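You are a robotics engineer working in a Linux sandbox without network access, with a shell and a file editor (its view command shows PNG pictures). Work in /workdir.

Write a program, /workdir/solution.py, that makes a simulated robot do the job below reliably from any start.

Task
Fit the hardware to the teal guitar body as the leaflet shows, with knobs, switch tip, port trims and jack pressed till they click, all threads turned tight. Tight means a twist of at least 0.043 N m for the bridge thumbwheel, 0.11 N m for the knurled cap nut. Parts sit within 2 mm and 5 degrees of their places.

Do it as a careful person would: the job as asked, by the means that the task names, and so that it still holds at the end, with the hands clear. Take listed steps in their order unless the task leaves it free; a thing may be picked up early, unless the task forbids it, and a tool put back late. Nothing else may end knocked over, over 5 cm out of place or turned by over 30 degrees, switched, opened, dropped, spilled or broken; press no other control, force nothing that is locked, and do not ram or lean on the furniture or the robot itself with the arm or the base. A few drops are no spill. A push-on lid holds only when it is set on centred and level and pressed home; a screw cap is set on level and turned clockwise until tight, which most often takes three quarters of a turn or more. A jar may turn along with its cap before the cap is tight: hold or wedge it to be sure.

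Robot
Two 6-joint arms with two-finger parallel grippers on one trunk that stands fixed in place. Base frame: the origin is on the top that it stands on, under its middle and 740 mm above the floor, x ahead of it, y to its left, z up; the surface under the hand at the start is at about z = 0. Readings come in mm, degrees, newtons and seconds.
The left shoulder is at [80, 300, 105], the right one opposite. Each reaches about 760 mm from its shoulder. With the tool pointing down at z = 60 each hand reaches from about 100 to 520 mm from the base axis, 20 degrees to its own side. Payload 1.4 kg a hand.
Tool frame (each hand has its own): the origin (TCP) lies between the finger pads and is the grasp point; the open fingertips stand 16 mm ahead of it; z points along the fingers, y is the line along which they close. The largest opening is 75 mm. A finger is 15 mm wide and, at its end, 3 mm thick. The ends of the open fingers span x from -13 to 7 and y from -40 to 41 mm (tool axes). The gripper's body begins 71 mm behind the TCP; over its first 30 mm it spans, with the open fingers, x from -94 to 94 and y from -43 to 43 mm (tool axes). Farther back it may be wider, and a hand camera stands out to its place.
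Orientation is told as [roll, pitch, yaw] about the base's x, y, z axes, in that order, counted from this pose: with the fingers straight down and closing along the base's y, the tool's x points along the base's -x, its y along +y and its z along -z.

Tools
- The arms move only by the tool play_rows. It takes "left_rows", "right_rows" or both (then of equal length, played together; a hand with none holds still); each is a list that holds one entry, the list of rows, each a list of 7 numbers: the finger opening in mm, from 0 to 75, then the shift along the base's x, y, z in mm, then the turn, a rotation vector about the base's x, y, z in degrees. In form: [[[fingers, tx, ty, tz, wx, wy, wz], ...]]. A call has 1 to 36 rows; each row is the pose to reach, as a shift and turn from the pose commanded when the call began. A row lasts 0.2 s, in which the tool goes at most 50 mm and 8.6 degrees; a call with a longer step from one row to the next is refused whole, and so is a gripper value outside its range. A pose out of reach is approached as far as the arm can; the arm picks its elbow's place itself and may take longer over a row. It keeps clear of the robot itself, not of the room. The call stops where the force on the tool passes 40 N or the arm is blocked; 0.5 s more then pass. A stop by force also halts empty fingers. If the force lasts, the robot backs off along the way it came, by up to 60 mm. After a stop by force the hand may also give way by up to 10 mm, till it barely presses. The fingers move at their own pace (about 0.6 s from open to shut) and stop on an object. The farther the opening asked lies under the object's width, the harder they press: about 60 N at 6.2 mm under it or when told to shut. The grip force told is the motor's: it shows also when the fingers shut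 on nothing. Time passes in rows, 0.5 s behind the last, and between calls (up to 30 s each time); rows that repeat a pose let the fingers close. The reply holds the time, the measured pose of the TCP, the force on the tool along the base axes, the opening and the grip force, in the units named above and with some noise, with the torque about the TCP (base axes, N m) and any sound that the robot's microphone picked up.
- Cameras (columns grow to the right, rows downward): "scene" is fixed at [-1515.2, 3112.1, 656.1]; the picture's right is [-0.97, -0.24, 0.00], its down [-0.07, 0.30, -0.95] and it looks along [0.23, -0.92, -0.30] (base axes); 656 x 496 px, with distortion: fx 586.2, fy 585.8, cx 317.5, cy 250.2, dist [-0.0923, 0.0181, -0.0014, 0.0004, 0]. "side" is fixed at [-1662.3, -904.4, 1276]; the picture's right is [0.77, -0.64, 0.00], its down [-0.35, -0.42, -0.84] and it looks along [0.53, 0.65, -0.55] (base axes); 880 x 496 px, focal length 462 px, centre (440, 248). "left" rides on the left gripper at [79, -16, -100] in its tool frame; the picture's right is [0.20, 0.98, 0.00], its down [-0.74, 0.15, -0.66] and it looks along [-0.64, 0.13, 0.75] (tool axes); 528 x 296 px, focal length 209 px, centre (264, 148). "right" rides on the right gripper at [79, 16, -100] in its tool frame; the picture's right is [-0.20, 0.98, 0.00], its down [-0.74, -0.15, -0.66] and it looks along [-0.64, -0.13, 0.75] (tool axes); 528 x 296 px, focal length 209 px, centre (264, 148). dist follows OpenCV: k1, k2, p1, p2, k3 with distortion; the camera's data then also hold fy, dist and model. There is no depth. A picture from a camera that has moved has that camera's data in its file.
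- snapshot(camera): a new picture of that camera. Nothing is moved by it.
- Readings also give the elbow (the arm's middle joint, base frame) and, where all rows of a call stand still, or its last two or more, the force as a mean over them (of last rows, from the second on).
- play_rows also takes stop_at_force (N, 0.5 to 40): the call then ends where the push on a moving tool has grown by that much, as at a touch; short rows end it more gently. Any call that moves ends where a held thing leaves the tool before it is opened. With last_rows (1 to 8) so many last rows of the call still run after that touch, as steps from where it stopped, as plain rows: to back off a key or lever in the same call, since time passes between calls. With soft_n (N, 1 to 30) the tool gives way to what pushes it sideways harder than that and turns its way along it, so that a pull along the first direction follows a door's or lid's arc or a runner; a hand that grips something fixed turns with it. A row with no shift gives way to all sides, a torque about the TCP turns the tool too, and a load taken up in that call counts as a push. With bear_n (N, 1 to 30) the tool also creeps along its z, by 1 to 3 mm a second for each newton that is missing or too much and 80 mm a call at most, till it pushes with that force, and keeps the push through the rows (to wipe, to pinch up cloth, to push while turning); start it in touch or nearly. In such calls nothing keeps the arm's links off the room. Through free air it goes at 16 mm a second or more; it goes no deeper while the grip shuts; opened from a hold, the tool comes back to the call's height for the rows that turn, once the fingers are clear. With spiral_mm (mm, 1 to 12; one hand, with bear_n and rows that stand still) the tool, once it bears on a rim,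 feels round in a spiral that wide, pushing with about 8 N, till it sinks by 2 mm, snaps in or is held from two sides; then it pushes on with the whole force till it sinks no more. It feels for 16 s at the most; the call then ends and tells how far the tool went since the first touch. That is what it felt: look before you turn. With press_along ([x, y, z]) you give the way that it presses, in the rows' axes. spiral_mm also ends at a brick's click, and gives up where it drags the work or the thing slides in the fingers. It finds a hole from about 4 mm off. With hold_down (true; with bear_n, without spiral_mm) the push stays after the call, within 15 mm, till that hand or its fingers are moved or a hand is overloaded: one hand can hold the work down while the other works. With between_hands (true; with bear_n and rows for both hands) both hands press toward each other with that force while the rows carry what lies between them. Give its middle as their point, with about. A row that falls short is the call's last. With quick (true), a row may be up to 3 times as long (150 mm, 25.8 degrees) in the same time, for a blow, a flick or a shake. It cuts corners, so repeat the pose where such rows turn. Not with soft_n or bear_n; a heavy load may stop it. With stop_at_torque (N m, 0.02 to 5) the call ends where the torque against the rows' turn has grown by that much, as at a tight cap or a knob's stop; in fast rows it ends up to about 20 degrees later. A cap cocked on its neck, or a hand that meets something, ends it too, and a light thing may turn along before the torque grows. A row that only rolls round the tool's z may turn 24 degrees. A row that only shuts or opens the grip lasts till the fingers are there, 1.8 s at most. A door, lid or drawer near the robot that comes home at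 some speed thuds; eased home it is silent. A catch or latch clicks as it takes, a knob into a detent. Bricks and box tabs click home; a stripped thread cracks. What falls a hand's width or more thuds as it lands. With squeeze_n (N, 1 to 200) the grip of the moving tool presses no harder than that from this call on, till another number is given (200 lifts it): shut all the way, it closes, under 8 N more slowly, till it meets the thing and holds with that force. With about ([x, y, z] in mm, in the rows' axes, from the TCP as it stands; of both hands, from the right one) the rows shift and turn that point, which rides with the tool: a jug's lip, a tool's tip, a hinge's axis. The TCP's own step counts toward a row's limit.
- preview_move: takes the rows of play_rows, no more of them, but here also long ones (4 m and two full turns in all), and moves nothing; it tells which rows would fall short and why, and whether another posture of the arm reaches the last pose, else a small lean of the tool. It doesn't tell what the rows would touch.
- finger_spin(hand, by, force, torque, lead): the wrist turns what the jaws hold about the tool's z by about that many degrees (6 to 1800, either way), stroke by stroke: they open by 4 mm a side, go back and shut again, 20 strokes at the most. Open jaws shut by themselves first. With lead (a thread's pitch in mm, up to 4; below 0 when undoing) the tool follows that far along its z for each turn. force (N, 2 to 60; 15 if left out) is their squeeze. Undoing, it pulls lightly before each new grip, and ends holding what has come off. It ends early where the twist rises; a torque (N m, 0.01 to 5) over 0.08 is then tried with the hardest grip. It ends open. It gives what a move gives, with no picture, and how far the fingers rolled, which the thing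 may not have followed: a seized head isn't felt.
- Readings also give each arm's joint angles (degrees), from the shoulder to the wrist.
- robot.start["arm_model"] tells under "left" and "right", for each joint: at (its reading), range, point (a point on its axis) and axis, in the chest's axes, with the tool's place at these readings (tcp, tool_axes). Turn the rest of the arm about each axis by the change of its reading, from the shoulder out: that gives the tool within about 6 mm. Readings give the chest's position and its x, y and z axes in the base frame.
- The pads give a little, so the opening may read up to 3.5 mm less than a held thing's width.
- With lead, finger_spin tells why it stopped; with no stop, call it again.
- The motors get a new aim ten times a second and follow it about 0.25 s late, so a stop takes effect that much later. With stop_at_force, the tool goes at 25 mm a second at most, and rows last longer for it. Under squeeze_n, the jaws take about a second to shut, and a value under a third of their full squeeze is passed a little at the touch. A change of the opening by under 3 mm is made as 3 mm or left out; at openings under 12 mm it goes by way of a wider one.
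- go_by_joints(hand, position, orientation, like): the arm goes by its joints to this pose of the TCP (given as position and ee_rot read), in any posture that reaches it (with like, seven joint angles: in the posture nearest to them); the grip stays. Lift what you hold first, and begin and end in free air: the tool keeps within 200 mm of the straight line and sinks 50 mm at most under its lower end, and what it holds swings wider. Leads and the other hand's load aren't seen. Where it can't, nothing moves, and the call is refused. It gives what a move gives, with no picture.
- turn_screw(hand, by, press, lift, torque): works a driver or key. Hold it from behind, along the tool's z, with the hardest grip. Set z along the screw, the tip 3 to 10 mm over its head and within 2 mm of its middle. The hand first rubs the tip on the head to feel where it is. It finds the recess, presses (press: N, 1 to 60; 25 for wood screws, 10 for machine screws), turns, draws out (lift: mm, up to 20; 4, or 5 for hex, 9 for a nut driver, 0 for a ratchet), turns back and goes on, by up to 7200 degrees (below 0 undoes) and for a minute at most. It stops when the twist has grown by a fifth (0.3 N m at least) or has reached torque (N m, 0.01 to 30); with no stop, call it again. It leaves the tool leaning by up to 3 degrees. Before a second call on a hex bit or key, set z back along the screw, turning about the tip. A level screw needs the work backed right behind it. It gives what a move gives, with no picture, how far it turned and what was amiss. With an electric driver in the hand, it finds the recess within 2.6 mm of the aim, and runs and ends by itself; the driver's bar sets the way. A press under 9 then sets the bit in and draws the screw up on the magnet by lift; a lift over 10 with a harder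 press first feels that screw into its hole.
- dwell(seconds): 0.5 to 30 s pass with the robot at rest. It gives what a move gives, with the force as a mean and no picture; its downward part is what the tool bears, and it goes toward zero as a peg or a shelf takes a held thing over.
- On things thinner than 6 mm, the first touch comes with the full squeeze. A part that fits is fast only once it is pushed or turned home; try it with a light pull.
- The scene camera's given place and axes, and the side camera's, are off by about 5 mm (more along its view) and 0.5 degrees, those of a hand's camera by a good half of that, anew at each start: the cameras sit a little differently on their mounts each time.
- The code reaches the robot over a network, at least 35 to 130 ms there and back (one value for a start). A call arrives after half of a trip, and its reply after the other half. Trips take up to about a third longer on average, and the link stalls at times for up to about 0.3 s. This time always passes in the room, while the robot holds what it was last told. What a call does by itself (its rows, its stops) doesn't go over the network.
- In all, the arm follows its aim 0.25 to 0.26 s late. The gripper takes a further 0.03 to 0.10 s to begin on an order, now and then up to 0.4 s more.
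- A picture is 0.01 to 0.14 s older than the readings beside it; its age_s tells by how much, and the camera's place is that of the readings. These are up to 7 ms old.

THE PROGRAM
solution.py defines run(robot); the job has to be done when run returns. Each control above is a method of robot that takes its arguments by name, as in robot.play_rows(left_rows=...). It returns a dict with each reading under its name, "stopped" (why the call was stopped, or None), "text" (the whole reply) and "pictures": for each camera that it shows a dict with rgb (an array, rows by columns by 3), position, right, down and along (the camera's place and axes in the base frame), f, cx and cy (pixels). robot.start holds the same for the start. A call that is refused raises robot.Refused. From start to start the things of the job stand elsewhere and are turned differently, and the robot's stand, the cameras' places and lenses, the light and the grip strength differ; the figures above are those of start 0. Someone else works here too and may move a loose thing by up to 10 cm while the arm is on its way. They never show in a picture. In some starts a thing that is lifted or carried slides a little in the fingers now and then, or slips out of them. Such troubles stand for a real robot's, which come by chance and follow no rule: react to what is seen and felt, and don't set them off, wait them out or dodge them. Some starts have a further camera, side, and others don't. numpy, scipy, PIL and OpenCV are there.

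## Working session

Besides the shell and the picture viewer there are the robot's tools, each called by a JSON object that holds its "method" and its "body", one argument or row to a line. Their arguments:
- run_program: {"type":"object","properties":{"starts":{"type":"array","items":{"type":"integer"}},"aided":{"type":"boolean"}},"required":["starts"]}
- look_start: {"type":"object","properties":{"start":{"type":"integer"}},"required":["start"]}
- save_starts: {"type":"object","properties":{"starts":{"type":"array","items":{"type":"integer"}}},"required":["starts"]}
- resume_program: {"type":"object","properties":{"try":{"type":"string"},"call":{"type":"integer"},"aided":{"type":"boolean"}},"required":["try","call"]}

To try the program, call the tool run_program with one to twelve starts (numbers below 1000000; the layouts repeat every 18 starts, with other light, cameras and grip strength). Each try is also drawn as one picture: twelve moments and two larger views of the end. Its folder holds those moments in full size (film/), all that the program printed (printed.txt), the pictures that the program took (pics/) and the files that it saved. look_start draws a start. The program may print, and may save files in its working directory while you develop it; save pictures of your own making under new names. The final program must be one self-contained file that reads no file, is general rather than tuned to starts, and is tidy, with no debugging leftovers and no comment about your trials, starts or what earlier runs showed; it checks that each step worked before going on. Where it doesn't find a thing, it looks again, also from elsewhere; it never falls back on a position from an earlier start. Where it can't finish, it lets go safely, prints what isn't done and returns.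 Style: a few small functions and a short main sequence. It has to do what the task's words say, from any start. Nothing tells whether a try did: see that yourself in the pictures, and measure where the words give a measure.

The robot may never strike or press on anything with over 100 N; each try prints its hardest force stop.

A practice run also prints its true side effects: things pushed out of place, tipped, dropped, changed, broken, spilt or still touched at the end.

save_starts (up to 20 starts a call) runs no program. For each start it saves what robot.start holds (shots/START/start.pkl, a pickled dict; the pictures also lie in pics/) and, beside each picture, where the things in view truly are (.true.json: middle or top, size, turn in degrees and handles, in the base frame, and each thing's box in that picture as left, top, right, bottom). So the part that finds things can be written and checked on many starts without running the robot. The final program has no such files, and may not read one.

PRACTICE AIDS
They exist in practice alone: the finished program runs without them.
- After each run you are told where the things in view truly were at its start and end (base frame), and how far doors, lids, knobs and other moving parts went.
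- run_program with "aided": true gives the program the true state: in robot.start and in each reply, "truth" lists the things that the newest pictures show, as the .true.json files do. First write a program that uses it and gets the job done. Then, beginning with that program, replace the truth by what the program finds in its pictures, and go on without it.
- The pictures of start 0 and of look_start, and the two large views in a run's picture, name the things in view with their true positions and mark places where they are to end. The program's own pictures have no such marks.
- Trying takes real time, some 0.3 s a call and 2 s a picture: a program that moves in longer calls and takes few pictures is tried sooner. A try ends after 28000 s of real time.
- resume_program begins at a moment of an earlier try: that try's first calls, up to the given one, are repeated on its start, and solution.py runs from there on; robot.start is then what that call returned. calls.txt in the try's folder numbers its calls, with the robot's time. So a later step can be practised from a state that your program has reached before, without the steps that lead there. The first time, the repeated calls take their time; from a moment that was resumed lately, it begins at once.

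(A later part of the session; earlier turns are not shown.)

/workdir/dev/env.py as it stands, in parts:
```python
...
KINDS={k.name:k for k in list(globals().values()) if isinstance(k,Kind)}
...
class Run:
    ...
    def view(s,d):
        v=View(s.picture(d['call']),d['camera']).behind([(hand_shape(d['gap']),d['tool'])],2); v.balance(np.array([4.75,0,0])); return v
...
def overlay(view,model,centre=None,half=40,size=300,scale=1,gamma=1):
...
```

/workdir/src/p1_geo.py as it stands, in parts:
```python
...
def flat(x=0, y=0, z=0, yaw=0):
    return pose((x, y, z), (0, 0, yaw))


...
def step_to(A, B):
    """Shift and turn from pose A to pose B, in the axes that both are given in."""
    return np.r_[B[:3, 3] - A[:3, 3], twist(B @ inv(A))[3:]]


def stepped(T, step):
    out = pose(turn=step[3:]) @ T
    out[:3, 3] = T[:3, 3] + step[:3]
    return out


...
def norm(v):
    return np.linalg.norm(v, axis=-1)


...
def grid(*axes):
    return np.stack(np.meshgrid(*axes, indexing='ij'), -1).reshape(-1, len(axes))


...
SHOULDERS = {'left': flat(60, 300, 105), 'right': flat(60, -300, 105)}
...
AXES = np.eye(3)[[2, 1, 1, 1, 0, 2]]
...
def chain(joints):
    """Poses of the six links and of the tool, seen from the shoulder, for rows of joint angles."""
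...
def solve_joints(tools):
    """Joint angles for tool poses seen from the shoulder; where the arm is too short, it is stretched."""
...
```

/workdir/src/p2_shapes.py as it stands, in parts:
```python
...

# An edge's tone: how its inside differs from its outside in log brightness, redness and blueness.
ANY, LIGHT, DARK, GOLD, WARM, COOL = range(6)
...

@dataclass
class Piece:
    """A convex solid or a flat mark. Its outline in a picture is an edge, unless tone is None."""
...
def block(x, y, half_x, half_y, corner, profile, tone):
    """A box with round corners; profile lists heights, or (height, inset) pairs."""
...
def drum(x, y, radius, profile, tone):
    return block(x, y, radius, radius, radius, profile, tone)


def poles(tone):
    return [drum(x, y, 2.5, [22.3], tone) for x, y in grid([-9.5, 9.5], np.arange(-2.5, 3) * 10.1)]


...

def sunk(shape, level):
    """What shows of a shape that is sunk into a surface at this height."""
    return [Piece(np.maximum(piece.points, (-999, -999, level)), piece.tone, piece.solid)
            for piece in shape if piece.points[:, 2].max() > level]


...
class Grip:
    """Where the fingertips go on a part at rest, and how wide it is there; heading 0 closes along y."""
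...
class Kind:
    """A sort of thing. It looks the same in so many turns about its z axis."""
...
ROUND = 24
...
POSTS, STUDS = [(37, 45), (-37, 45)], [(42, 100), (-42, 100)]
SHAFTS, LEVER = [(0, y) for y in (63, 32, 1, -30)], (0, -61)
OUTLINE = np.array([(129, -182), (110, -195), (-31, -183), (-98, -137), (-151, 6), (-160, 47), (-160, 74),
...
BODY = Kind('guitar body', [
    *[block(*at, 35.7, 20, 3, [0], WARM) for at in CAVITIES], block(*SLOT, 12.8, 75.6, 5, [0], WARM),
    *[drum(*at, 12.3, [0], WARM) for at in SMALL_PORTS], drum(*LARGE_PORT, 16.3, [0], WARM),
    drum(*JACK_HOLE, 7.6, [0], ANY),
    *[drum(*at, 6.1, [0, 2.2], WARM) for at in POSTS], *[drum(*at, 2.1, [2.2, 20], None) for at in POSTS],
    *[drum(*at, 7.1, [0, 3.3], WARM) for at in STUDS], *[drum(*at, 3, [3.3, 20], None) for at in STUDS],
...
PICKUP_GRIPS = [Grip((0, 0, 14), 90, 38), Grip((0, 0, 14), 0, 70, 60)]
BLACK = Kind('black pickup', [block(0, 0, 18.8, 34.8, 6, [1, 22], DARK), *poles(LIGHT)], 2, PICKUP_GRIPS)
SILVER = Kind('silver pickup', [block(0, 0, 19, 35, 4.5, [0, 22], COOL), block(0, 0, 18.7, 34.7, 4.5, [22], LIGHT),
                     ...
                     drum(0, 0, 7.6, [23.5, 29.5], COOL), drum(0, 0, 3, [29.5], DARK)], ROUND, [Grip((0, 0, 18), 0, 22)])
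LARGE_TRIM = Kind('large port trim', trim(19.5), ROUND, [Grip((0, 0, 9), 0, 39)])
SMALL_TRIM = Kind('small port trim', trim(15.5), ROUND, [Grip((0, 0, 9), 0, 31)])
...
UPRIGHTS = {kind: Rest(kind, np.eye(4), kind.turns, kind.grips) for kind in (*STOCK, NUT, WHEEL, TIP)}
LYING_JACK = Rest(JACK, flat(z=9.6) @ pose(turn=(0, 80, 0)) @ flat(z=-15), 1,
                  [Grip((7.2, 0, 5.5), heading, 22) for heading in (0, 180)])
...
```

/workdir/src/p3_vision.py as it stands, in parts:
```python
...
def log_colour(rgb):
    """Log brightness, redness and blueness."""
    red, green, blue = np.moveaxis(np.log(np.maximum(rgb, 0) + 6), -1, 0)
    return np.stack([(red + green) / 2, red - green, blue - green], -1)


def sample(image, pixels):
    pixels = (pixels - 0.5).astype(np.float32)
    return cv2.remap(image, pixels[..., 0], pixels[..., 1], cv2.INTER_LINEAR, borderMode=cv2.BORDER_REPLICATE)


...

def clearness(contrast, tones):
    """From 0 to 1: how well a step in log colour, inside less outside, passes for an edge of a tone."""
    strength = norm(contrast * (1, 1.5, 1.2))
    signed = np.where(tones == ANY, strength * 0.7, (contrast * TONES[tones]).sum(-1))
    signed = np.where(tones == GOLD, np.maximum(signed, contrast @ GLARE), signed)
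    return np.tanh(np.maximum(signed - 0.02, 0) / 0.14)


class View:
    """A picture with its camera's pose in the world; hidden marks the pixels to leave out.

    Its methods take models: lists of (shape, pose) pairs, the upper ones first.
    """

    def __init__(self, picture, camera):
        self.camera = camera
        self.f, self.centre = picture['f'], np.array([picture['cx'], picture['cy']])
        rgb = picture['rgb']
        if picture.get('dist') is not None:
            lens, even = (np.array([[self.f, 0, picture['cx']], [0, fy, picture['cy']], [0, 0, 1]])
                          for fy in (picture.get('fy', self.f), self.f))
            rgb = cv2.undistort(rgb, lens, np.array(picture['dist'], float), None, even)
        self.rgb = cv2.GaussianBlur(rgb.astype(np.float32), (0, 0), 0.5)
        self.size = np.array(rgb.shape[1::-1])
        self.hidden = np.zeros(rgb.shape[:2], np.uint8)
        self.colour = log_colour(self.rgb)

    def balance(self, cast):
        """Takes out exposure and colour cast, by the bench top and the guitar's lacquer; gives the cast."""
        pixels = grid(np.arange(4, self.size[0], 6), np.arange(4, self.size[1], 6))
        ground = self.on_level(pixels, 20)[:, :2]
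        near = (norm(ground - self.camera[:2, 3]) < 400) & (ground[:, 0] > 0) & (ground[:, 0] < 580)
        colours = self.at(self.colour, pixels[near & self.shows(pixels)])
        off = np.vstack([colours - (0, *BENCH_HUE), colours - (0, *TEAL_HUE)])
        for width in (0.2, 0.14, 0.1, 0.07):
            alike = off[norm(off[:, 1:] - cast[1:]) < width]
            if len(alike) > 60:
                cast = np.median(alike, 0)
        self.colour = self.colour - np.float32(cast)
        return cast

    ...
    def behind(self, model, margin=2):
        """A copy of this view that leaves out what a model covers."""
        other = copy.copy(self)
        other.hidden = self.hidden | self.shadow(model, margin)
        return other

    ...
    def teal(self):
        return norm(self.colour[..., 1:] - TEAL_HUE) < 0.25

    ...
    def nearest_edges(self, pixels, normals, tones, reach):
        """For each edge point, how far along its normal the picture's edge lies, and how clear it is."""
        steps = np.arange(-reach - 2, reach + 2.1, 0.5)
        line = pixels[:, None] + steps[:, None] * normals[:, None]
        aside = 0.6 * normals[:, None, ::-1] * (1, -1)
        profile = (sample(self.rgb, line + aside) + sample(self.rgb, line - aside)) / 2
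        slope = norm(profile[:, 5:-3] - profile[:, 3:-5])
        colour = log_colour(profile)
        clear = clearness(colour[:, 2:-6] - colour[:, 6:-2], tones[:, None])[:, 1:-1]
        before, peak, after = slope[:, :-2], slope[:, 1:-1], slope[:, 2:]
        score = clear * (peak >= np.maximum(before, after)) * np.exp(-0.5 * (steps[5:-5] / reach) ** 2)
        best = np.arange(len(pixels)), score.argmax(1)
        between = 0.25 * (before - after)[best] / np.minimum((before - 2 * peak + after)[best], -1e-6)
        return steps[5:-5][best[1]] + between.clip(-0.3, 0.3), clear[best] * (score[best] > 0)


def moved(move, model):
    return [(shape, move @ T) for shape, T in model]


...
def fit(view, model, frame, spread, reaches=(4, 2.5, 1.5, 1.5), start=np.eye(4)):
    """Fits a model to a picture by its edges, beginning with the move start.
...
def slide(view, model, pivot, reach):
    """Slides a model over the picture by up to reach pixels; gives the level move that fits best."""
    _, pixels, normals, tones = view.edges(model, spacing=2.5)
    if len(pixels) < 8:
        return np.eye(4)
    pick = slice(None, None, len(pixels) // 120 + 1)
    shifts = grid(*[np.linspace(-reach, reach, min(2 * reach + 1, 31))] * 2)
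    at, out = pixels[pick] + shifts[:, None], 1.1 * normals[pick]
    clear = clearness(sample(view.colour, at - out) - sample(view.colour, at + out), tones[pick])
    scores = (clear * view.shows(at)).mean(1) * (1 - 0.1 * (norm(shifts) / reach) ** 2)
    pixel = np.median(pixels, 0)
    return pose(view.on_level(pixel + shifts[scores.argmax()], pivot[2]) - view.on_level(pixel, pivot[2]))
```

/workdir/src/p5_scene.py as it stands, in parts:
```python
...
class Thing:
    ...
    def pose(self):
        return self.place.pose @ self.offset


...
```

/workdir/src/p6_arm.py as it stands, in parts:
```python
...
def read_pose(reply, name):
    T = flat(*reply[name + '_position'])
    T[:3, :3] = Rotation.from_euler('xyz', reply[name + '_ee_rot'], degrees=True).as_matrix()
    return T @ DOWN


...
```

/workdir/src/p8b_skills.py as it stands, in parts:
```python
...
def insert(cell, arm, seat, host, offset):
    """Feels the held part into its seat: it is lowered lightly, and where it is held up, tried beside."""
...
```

```bash
cd /workdir && cat > dev/t18.py <<'E'
import sys; sys.path.insert(0,'/workdir/dev')
from env import *
def jac(q):
    fr=np.array(chain(q))[:,0]; tcp=fr[-1][:3,3]
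    ax=np.array([f[:3,:3]@a for f,a in zip(fr[:6],AXES)]); return np.c_[np.cross(ax,tcp-fr[:6,:3,3])/1000,ax]
R=Run('015_start9')
for c,e in ((770,783),(1018,1031),(1077,1089),(839,845)):
    while R.log[c][0]=='snapshot': c+=1
    arm='left' if 'left_rows' in R.log[c][1] else 'right'; j=c-1
    while R.log[j][0]=='snapshot': j-=1
    S=SHOULDERS[arm]; r0=R.log[j][2]; V=read_pose(r0,arm); W0=np.r_[r0[arm+'_ft_force'],r0[arm+'_moment']]
    print(solve_joints(inv(S)@V))
    for k in range(c,e+1):
        r=R.log[k][2]
        if R.log[k][0]=='snapshot': break
        V=stepped(V,np.array(R.log[k][1][arm+'_rows'][0][-1][1:])); q=solve_joints(inv(S)@read_pose(r,arm))
        W=np.r_[r[arm+'_ft_force'],r[arm+'_moment']]-W0
        if (k-c)%3==0: print(k,'lag',solve_joints(inv(S)@V)-q,'tau',-jac(q)@W,'W',W,step_to(V,read_pose(r,arm)).round(1))
E
python3 dev/t18.py
```

```text
[72.65 39.98 62.65 77.91 -8.   89.68]
770 lag [-0.04 -0.11 -0.02  0.1  -0.    0.04] tau [ 0.15 -2.04 -2.22 -1.04 -0.29  0.25] W [-1.9  -4.6  -4.8   0.06 -0.13 -0.02] [-0.2  0.4 -0.9 -0.   0.   0. ]
773 lag [-0.13  0.3   0.18 -0.2   0.5   0.09] tau [-1.08  2.    1.36  0.15 -0.02 -0.03] W [-2.    1.5   4.8  -0.04 -0.01 -0.01] [ 0.4  0.   3.6  0.1 -0.6  0. ]
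776 lag [-0.23  0.66  0.6  -0.8   0.8   0.16] tau [-2.19  3.86  2.09 -0.28 -0.16  0.04] W [-5.2   0.6   9.4  -0.05  0.01  0.  ] [ 0.4 -0.4  8.5  0.2 -0.9  0.1]
779 lag [-0.53  1.04  0.69 -1.1   1.6   0.33] tau [-2.49  7.43  4.12 -0.44  0.32  0.09] W [-6.2   0.3  18.1  -0.08  0.05 -0.04] [ 0.2 -0.6 12.6  0.2 -1.7  0.2]
782 lag [-0.51  1.07  1.14 -1.69  2.5   0.33] tau [-2.86  7.43  3.52 -1.08  0.2   0.24] W [-8.3  -1.8  18.4  -0.12  0.04 -0.08] [ 2.6 -1.7 15.9 -0.2 -2.6  0.2]
[-89.02 -12.76 147.23  55.51  42.32 -72.47]
1018 lag [-0.28 -0.1   0.09  0.35 -0.29  0.15] tau [ 0.24 -0.05 -0.03  0.11  0.13  0.02] W [-1.   -0.3  -0.8  -0.03 -0.06 -0.06] [ 1.2 -0.9  0.5 -0.2 -0.3  0.1]
1021 lag [-0.4   0.15  0.2   0.08 -0.42  0.24] tau [ 0.35 -0.15  0.11  0.3   0.18  0.06] W [-0.8  -1.4  -1.7   0.   -0.1  -0.04] [ 1.7 -0.7  1.9 -0.3 -0.4  0.2]
1024 lag [-0.27  0.49  0.41 -0.69 -1.5   0.22] tau [ 0.65  0.53  0.95 -0.06 -0.29  0.03] W [-3.7  -0.8   4.3   0.    0.01 -0.03] [ 3.1 -0.6  6.4 -0.  -1.4 -0.1]
1027 lag [ 0.01  0.14  0.6  -1.57 -3.14 -0.12] tau [ 1.08  1.2   1.95 -0.3  -0.85  0.04] W [-6.5  -1.1  10.1   0.01  0.09 -0.04] [ 4.9 -0.3 11.   0.8 -3.1 -0.5]
1030 lag [-0.31  0.4   0.39 -1.95 -5.14  0.09] tau [ 1.41  1.62  2.5  -0.42 -1.21  0.02] W [-9.   -1.3  13.6   0.    0.11 -0.02] [ 8.6  1.4 16.3  1.3 -5.  -0.7]
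[-13.42  40.2   67.28  72.81  -9.5   86.42]
1077 lag [-0.01  0.01  0.08 -0.1   0.2   0.01] tau [-0.2   1.21  1.41  0.7   0.14 -0.15] W [ 3.1  -0.8   2.6   0.06  0.01  0.  ] [-0.2 -0.5  0.6 -0.2  0.1  0. ]
1080 lag [ 0.02 -0.07  0.21 -0.08  0.21  0.07] tau [-0.33  0.77  1.04  0.57  0.03 -0.1 ] W [ 2.8  -0.3   1.7   0.05  0.06 -0.03] [ 0.3 -0.8  0.7 -0.2 -0.  -0.1]
1083 lag [-0.12  0.21  0.57 -0.63  0.91 -0.01] tau [-1.67  4.37  3.46  0.84  0.15 -0.2 ] W [ 4.6   2.1  10.1   0.12  0.02  0.02] [-0.  -1.6  5.2 -0.9  0.1  0.1]
1086 lag [-0.24  0.54  1.04 -1.23  1.22  0.07] tau [-1.36  5.83  3.3  -0.23  0.43  0.03] W [ 0.1   3.3  14.1   0.12  0.01 -0.01] [ 0.1 -1.5 10.  -1.3 -0.1  0.2]
1089 lag [-0.6   0.95  1.01 -1.48  2.03  0.29] tau [-2.39  7.9   4.13 -0.65  0.41  0.05] W [-1.2   6.2  19.3   0.17 -0.02  0.06] [-0.  -1.  14.  -2.1 -0.1  0.3]
[-17.16   3.31 115.83  66.22  -0.6   16.98]
839 lag [ 0.08 -0.21 -0.29  0.32  0.03  0.03] tau [ 0.1  -1.   -1.93 -0.54 -0.09  0.05] W [-3.7   1.   -4.7   0.02 -0.07 -0.01] [-0.4 -0.2 -2.   0.   0.2 -0.1]
842 lag [ 0.07 -0.19  0.1  -0.23  0.09 -0.06] tau [ 0.19  0.42  0.19 -0.21  0.14  0.03] W [-0.9  -0.4   1.9  -0.03 -0.08 -0.04] [-0.7 -0.4 -0.   0.   0.3  0. ]
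845 lag [ 0.05  0.23  0.63 -1.52  0.2   0.07] tau [-0.17  2.02  1.91 -0.57 -0.02  0.05] W [ 0.5   0.7  10.2   0.02 -0.06 -0.01] [-2.7  0.1  4.5 -0.   0.7 -0.1]
```

```bash
cd /workdir && python3 - <<'E'
import sys; sys.path.insert(0,'/workdir/dev')
from env import *
R=Run('015_start4')
for rng in (range(346,372),range(594,612)):
  last=None
  for c in rng:
    n,k,r=R.log[c]
    if n=='snapshot': continue
    T=read_pose(r,'left')
    if last is not None:
        row=k['left_rows'][0][-1]; V=stepped(last,np.array(row[1:])); print(c,len(k['left_rows'][0]),'turn %.0f'%norm(row[4:]),'gap',r['left_finger_gap'],'dev',step_to(V,T).round(1),'t',r['time'])
    last=T
E
```

```text
347 18 turn 101 gap 15.4 dev [-2.2 -1.9 -1.3  0.1  0.6  0.3] t 458.0
348 2 turn 0 gap 15.4 dev [ 0.1  0.   0.  -0.  -0.  -0. ] t 458.9
350 1 turn 0 gap 24.3 dev [ 1.3 -0.1 -1.   0.1 -0.1 -0.3] t 459.9
351 17 turn 100 gap 24.3 dev [ 1.1  0.  -0.7  0.4  0.2 -0.4] t 463.9
352 17 turn 101 gap 24.3 dev [-0.   1.  -0.8  0.1 -0.   0.1] t 467.9
354 2 turn 1 gap 24.3 dev [-0.2  0.3 -0.1  0.1  0.3  0.2] t 468.9
355 1 turn 0 gap 15.4 dev [ 0.2 -0.5 -0.1 -0.2 -0.1 -0.1] t 470.8
356 17 turn 100 gap 15.4 dev [ 0.9 -0.1  0.2 -0.2 -0.1  0.5] t 474.8
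357 17 turn 101 gap 15.4 dev [-0.3 -1.1 -0.3 -0.3  0.2 -0.1] t 478.7
358 2 turn 0 gap 15.4 dev [ 0.1  0.   0.1 -0.  -0.1  0. ] t 479.7
360 1 turn 0 gap 24.3 dev [-0.7 -0.3  0.9  0.2 -0.2 -0.3] t 480.7
361 17 turn 100 gap 24.3 dev [ 0.3  0.1 -2.1 -0.   0.5 -0.4] t 484.7
362 17 turn 101 gap 24.3 dev [ 0.7  1.6  1.8  0.3 -0.2  0.3] t 488.6
364 2 turn 1 gap 24.3 dev [-0.6 -0.4  0.1  0.1  0.1  0.1] t 489.7
365 1 turn 0 gap 15.4 dev [ 0.5  0.6 -0.4 -0.2 -0.   0.3] t 491.6
366 17 turn 100 gap 15.4 dev [ 1.1 -0.2 -0.1  0.  -0.3 -0.2] t 495.5
367 17 turn 100 gap 15.4 dev [-0.8 -0.5 -0.1 -0.  -0.6  0.2] t 499.5
368 2 turn 0 gap 15.4 dev [ 0.   0.   0.1 -0.   0.  -0. ] t 500.5
370 1 turn 0 gap 24.3 dev [-0.5 -0.2  0.9  0.1  0.2 -0.2] t 501.5
371 17 turn 100 gap 24.3 dev [-1.2  0.3 -0.3 -0.4  0.3 -0.4] t 505.4
595 13 turn 72 gap 17.3 dev [-0.7 -0.4 -1.6 -0.2  0.1  0.7] t 919.5
596 13 turn 73 gap 17.3 dev [-0.5 -0.  -1.5 -0.5  0.4 -0.2] t 922.6
597 2 turn 0 gap 17.3 dev [0.  0.  0.  0.  0.  0.1] t 923.6
599 1 turn 0 gap 26.2 dev [ 0.9 -0.6  1.   0.1 -0.1 -0.2] t 925.1
600 17 turn 100 gap 26.2 dev [ 1.2  0.5 -0.4  0.3  0.5 -0.4] t 929.1
601 17 turn 101 gap 26.2 dev [ 1.4  1.8  0.3  0.1 -0.1 -0. ] t 933.0
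603 2 turn 1 gap 26.2 dev [-0.5 -0.4  0.2  0.4  0.4  0.3] t 934.1
604 1 turn 0 gap 17.3 dev [ 0.4  0.  -0.5 -0.1 -0.2  0. ] t 935.5
605 17 turn 100 gap 16.6 dev [-0.1  0.1 -0.4  0.1 -0.1  0.4] t 939.4
606 17 turn 101 gap 16.6 dev [-1.3 -0.5 -0.5  0.2  0.6 -0.1] t 943.4
607 2 turn 0 gap 16.6 dev [ 0.  0.  0. -0.  0.  0.] t 944.4
609 1 turn 0 gap 26.6 dev [ 1.1  0.3  1.3 -0.1 -0.3 -0.2] t 945.2
610 17 turn 100 gap 26.6 dev [-0.1 -1.  -0.8  0.   0.5 -0.1] t 949.1
611 17 turn 100 gap 26.6 dev [-0.3 -0.  -0.8  0.2  0.2  0. ] t 953.1
```

```bash
cd /workdir && cp -r src src_v2
python3 - <<'E'
import re
s=open('src/p2_shapes.py').read()
a=s.index("# An edge's tone"); b=s.index("@dataclass\nclass Piece")
s=s[:a]+'''# An edge's tone: how its inside differs from its outside in log brightness, redness and blueness,
# on the bench and on the teal lacquer.
ANY, LIGHT, DARK, GOLD, WARM, COOL = range(6)
TONES = np.array([[(0, 0, 0), (1, -0.5, 0.5), (-1, -1, 1), (0, 0.3, -0.7), (0, 0.7, 0), (0.3, -1, 1)],
                  [(0, 0, 0), (0.6, 0.7, 0), (-0.6, 0.7, 0), (0, 0.5, -0.5), (0, 0.7, 0), (0.2, 0.8, 0)]])
GLARE = np.array([0.3, -0.6, 0])


'''+s[b:]
a=s.index("def poles"); b=s.index("def sunk")
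s=s[:a]+'''def shiny(piece):
    """A solid whose sides mirror what is around it, so that only its top face makes an edge."""
    return [Piece(piece.points[piece.points[:, 2] == piece.points[:, 2].max()], piece.tone, False), Piece(piece.points, None)]


def poles(tone):
    return [drum(x, y, 2.4, [22.2], tone) for x, y in grid([-9.5, 9.5], range(-25, 26, 10))]


def trim(radius):
    return [drum(0, 0, radius, [(12, 1.2), 13.3, 13.9, (15, 1)], GOLD), drum(0, 0, radius - 3.2, [(0, 1), 1.5, 12], GOLD),
            drum(0, 0, radius - 5.8, [15], DARK)]


'''+s[b:]
s=s.replace("SHAFTS, LEVER = [(0, y) for y in (63, 32, 1, -30)], (0, -61)","SHAFTS, LEVER = [(0, y) for y in (63.4, 32.4, 1.4, -29.6)], (0, -63.5)")
a=s.index("BLACK = Kind"); b=s.index("LARGE_TRIM = Kind")
s=s[:a]+'''BLACK = Kind('black pickup', [block(0, 0, 19, 34.8, 6, [2, 22], DARK), block(0, 0, 19, 35, 1, [0, 2], None), *poles(LIGHT)],
             2, PICKUP_GRIPS)
SILVER = Kind('silver pickup', [*shiny(block(0, 0, 19.1, 35, 4.3, [0, 22], LIGHT)), *poles(ANY)], 2, PICKUP_GRIPS)
RING = Kind('pickup ring', [block(0, 0, 23, 45.5, 3.3, [7.8], LIGHT), block(0, 0, 19.55, 35.35, 2, [7.8], DARK),
                            *[block(x, 0, 1.7, 43, 1, [0, 7.8], None) for x in (21.3, -21.3)],
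                            *[block(0, y, 22, 5.1, 1, [0, 7.8], None) for y in (40.4, -40.4)]], 2, [Grip((0, 0, 2), 90, 46)])
TAILPIECE = Kind('tailpiece', [*shiny(block(0, 0, 9, 51, 9, [0, 8], COOL)), block(0, 0, 7.5, 30.5, 1.5, [8, 10.5, (12, 1.4)], None),
                               *[drum(0, y, 3.3, [8], DARK) for y in (42, -42)]], 2, [Grip((0, 0, 2), 90, 18)])
BRIDGE = Kind('bridge', [*shiny(block(0, 0, 6.5, 43.5, 6.5, [0, 8], GOLD)), block(0, 0, 3, 29, 1, [8, 12], None),
                         *[drum(0, y, 2.2, [8], DARK) for y in (37, -37)]], 2, [Grip((0, 0, 2), 90, 13)])
PANEL = Kind('control panel', [
    *shiny(block(0, 0, 17.5, 88, 17.5, [18, 20], COOL)), block(0, 0, 11.8, 74.6, 5, [0, 18], None),
    *[drum(*at, 2.9, [22.5, 33.5, (34.7, 1.2)], GOLD) for at in SHAFTS], *[drum(*at, 5.7, [20, 22.5], DARK) for at in SHAFTS],
    drum(*LEVER, 7.8, [20, 23], DARK), drum(*LEVER, 4.5, [23, 26], ANY), drum(*LEVER, 1.7, [26, 37], None)], 1,
    [Grip((*SHAFTS[2], 24), heading, 6) for heading in range(0, 360, 30)])
KNOB = Kind('knob', [drum(0, 0, 9.45, [0, 14.4, (17, 1.2), (17.8, 2.4)], DARK)], ROUND, [Grip((0, 0, 6), 0, 19)])
NUT = Kind('cap nut', [drum(0, 0, 8, [0, 11.5, (13.6, 1)], ANY), drum(0, 0, 7, [13.6], ANY)], ROUND, [Grip((0, 0, 4), 0, 16)])
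WHEEL = Kind('thumbwheel', [drum(0, 0, 8.8, [0, 5.5], GOLD), drum(0, 0, 2.7, [5.5], DARK), drum(0, 0, 8.8, [5.5], GOLD)], ROUND,
             [Grip((0, 0, 1), 0, 18)])
TIP = Kind('switch tip', [drum(0, 0, 4.9, [(0, 0.7), 9.3, 12.9, (15.7, 1.2), (16.5, 2.4)], GOLD)], ROUND,
           [Grip((0, 0, 4), 0, 10)])
JACK = Kind('jack', [drum(0, 0, 7.3, [(0, 0.8), 1.5, 21], COOL), drum(0, 0, 11, [21, 23.5], COOL),
                     drum(0, 0, 7.5, [23.5, 29.5], COOL), drum(0, 0, 2.9, [29.5], DARK)], ROUND, [Grip((0, 0, 18), 0, 22)])
'''+s[b:]
s=s.replace("flat(z=9.6) @ pose(turn=(0, 80, 0))","flat(z=9.7) @ pose(turn=(0, 80.5, 0))")
open('src/p2_shapes.py','w').write(s)

s=open('src/p3_vision.py').read()
a=s.index("def clearness"); b=s.index("class View")
s=s[:a]+'''def clearness(inside, outside, tones):
    """From 0 to 1: how well a step in log colour passes for an edge of a tone."""
    contrast = inside - outside
    signed = (contrast * TONES[(outside[..., 1] < -0.2).astype(int), tones]).sum(-1)
    signed = np.where(tones == ANY, 0.7 * norm(contrast * (1, 1.5, 1.2)), signed)
    signed = np.where(tones == GOLD, np.maximum(signed, contrast @ GLARE), signed)
    return np.tanh(np.maximum(signed - 0.02, 0) / 0.14)


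'''+s[b:]
s=s.replace("        self.colour = log_colour(self.rgb)\n","        self.colour, self.cast = log_colour(self.rgb), np.zeros(3)\n")
s=s.replace("        self.colour = self.colour - np.float32(cast)\n","        self.colour, self.cast = self.colour - np.float32(cast), cast\n")
s=s.replace("""        colour = log_colour(profile)
        clear = clearness(colour[:, 2:-6] - colour[:, 6:-2], tones[:, None])[:, 1:-1]""","""        colour = log_colour(profile) - self.cast
        clear = clearness(colour[:, 2:-6], colour[:, 6:-2], tones[:, None])[:, 1:-1]""")
s=s.replace("clearness(sample(view.colour, at - out) - sample(view.colour, at + out), tones[pick])","clearness(sample(view.colour, at - out), sample(view.colour, at + out), tones[pick])")
open('src/p3_vision.py','w').write(s)
E
cat > dev/t19.py <<'E'
"""support of the assembly with nominal seats on old pictures"""
import sys; sys.path.insert(0,'/workdir/dev')
from env import *
R=Run('015_start4'); ims=[]
NOM={'black pickup':[flat(0,0,-10,90)],'silver pickup':[flat(0,-84,-10,90)],'pickup ring':[flat(0,0,0,90),flat(0,-84,0,90)],'tailpiece':[flat(0,100,3.3,90)],'cap nut':[flat(42,100,11.2),flat(-42,100,11.8)],'thumbwheel':[flat(37,45,2.2),flat(-37,45,2.2)],'bridge':[flat(0,45,7.8,90)]}
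for c in (120,200,300,340,590,670,765,790):
    d=min(R.dumps,key=lambda d:abs(d['call']-c)); v=R.view(d); B=[t[1] for t in d['things'] if t[0]=='guitar body'][0]
    if norm(B[:2,3]-d['camera'][:2,3])>300: continue
    th=[]
    for n,T,rest,_ in d['things']:
        if not rest and n in NOM:
            N=min(NOM[n],key=lambda N:norm((B@N)[:2,3]-T[:2,3])); th.append((sunk(KINDS[n].shape,18) if 'pickup' in n and 'ring' not in n else KINDS[n].shape,B@N,KINDS[n].height))
    model=[(s,T) for s,T,h in sorted(th,key=lambda t:-t[1][2,3]-t[2])]+[(BODY.shape,B)]
    own=v.behind(R.model(d)[:1]) if d['load'] else v
    m=fit(own,model,flat(*d['tool'][:3,3]),(3,3,2,.3,.3,.5),(5,3,2,1.5)); print(d['call'],len(th),'%.2f'%m.support,m.count,step_to(d['tool'],m.move@d['tool']),d['load'] and (d['load'][0],round(fit(v,R.model(d)[:1],d['tool'],(2,.5,2,.5,2,.5)).support,2)))
    ims.append(overlay(own,moved(m.move,model),scale=1.5))
cv2.imwrite('/workdir/tmp/v.png',np.vstack([np.hstack(ims[-4:-2]),np.hstack(ims[-2:])])[:,:,::-1])
E
python3 dev/t19.py
```

```text
123 1 0.65 601 [ 0.55  1.54 -0.11  0.46 -0.    0.12] ('silver pickup', np.float64(0.85))
199 2 0.65 973 [ 0.34  0.06  0.72 -0.06  0.77  0.21] None
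300 4 0.71 1042 [-1.77 -0.28 -0.64 -0.27 -0.19  0.27] ('tailpiece', np.float64(0.93))
340 5 0.72 726 [-0.82 -0.03 -0.35 -0.08 -0.29  0.21] ('cap nut', np.float64(0.8))
592 6 0.74 1092 [-0.82  0.09  0.16 -0.16 -0.19 -0.17] ('thumbwheel', np.float64(0.69))
668 6 0.77 1251 [-0.25  0.24 -0.23 -0.1  -0.16 -0.21] ('thumbwheel', np.float64(0.78))
765 7 0.70 1545 [-0.41  0.09 -0.51  0.12 -0.04  0.23] None
793 7 0.58 945 [-0.05 -0.01 -0.07  0.09 -0.02  0.05] ('control panel', np.float64(0.67))
```

```bash
cd /workdir && ls -la src dev && wc -l src/*.py
```

```text
dev:
total 284
drwxr-xr-x  2 agent agent  4096 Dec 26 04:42 .
drwxr-xr-x 10 agent agent  4096 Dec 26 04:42 ..
-rw-r--r--  1 agent agent  5157 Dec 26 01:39 ba0.py
-rw-r--r--  1 agent agent  2759 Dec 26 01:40 ba1.py
-rw-r--r--  1 agent agent  3005 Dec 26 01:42 ba2.py
-rw-r--r--  1 agent agent  1852 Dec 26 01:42 ba3.py
-rw-r--r--  1 agent agent  1375 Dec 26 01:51 crops.py
-rw-r--r--  1 agent agent   966 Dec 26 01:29 e1.py
-rw-r--r--  1 agent agent  1964 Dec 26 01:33 e2.py
-rw-r--r--  1 agent agent  3475 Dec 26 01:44 e3.py
-rw-r--r--  1 agent agent  1522 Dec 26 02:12 e4.py
-rw-r--r--  1 agent agent   784 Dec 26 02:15 e5.py
-rw-r--r--  1 agent agent  6654 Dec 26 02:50 env.py
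-rw-r--r--  1 agent agent  2914 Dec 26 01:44 kin0.py
-rw-r--r--  1 agent agent  2386 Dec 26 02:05 lab.py
-rw-r--r--  1 agent agent  1415 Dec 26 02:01 layouts.py
-rw-r--r--  1 agent agent   566 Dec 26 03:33 lg.py
-rw-r--r--  1 agent agent  4100 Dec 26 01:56 p1_geo.py
-rw-r--r--  1 agent agent 11079 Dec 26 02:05 p2_vision.py
-rw-r--r--  1 agent agent   604 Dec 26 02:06 p3_shapes.py
-rw-r--r--  1 agent agent  5009 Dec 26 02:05 p4_gauge.py
-rw-r--r--  1 agent agent   103 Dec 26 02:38 sfit.py
-rw-r--r--  1 agent agent  3535 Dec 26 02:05 shapefit.py
-rw-r--r--  1 agent agent   491 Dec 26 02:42 t1.py
-rw-r--r--  1 agent agent  1576 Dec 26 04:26 t10.py
-rw-r--r--  1 agent agent   756 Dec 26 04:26 t11.py
-rw-r--r--  1 agent agent  1776 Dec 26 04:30 t12.py
-rw-r--r--  1 agent agent  1240 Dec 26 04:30 t13.py
-rw-r--r--  1 agent agent  2451 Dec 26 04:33 t14.py
-rw-r--r--  1 agent agent  1635 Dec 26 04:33 t15.py
-rw-r--r--  1 agent agent  1160 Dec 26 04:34 t16.py
-rw-r--r--  1 agent agent  1313 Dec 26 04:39 t17.py
-rw-r--r--  1 agent agent   976 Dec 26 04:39 t18.py
-rw-r--r--  1 agent agent  1470 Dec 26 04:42 t19.py
-rw-r--r--  1 agent agent  1305 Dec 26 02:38 t2.py
-rw-r--r--  1 agent agent   317 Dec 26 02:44 t3.py
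-rw-r--r--  1 agent agent   592 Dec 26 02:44 t4.py
-rw-r--r--  1 agent agent  1057 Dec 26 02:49 t5.py
-rw-r--r--  1 agent agent   806 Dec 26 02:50 t6.py
-rw-r--r--  1 agent agent  1169 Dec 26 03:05 t7.py
-rw-r--r--  1 agent agent   278 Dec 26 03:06 t8.py
-rw-r--r--  1 agent agent   991 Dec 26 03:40 t9.py
-rw-r--r--  1 agent agent  1704 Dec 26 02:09 t_ba.py
-rw-r--r--  1 agent agent  2250 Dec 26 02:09 t_ba2.py
-rw-r--r--  1 agent agent  1603 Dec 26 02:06 t_body.py
-rw-r--r--  1 agent agent  1564 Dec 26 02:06 t_cal.py
-rw-r--r--  1 agent agent   293 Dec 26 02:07 t_cal2.py
-rw-r--r--  1 agent agent  1288 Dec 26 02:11 t_fing.py
-rw-r--r--  1 agent agent  1582 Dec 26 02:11 t_fing2.py
-rw-r--r--  1 agent agent   203 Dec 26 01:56 t_fingers.py
-rw-r--r--  1 agent agent   860 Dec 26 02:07 t_parts0.py
-rw-r--r--  1 agent agent  3024 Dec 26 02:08 t_parts1.py
-rw-r--r--  1 agent agent   917 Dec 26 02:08 t_parts2.py
-rw-r--r--  1 agent agent   690 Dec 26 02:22 t_parts3.py
-rw-r--r--  1 agent agent   619 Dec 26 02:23 t_parts4.py
-rw-r--r--  1 agent agent  3000 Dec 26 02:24 t_parts5.py
-rw-r--r--  1 agent agent  1195 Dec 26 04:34 tr.py
-rw-r--r--  1 agent agent  1497 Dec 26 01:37 util.py
-rw-r--r--  1 agent agent  1081 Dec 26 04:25 v.py
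-rw-r--r--  1 agent agent  4225 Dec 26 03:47 wrap.py
-rw-r--r--  1 agent agent   652 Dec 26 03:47 x1.py
-rw-r--r--  1 agent agent  1545 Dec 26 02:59 x2.py
-rw-r--r--  1 agent agent  1558 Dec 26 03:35 x3.py
-rw-r--r--  1 agent agent  1038 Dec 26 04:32 z.py

src:
total 108
drwxr-xr-x  2 agent agent  4096 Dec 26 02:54 .
drwxr-xr-x 10 agent agent  4096 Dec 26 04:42 ..
-rw-r--r--  1 agent agent  4658 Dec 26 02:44 p1_geo.py
-rw-r--r--  1 agent agent  9589 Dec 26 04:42 p2_shapes.py
-rw-r--r--  1 agent agent 11958 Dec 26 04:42 p3_vision.py
-rw-r--r--  1 agent agent  6957 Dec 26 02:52 p4_gauge.py
-rw-r--r--  1 agent agent 13166 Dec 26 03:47 p5_scene.py
-rw-r--r--  1 agent agent  9071 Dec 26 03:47 p6_arm.py
-rw-r--r--  1 agent agent  6603 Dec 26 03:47 p7_cell.py
-rw-r--r--  1 agent agent  4356 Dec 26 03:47 p8a_plan.py
-rw-r--r--  1 agent agent 11390 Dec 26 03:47 p8b_skills.py
-rw-r--r--  1 agent agent   984 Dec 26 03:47 p9_main.py
  134 src/p1_geo.py
  176 src/p2_shapes.py
  239 src/p3_vision.py
  141 src/p4_gauge.py
  247 src/p5_scene.py
  189 src/p6_arm.py
  136 src/p7_cell.py
   98 src/p8a_plan.py
  254 src/p8b_skills.py
   22 src/p9_main.py
 1636 total
```

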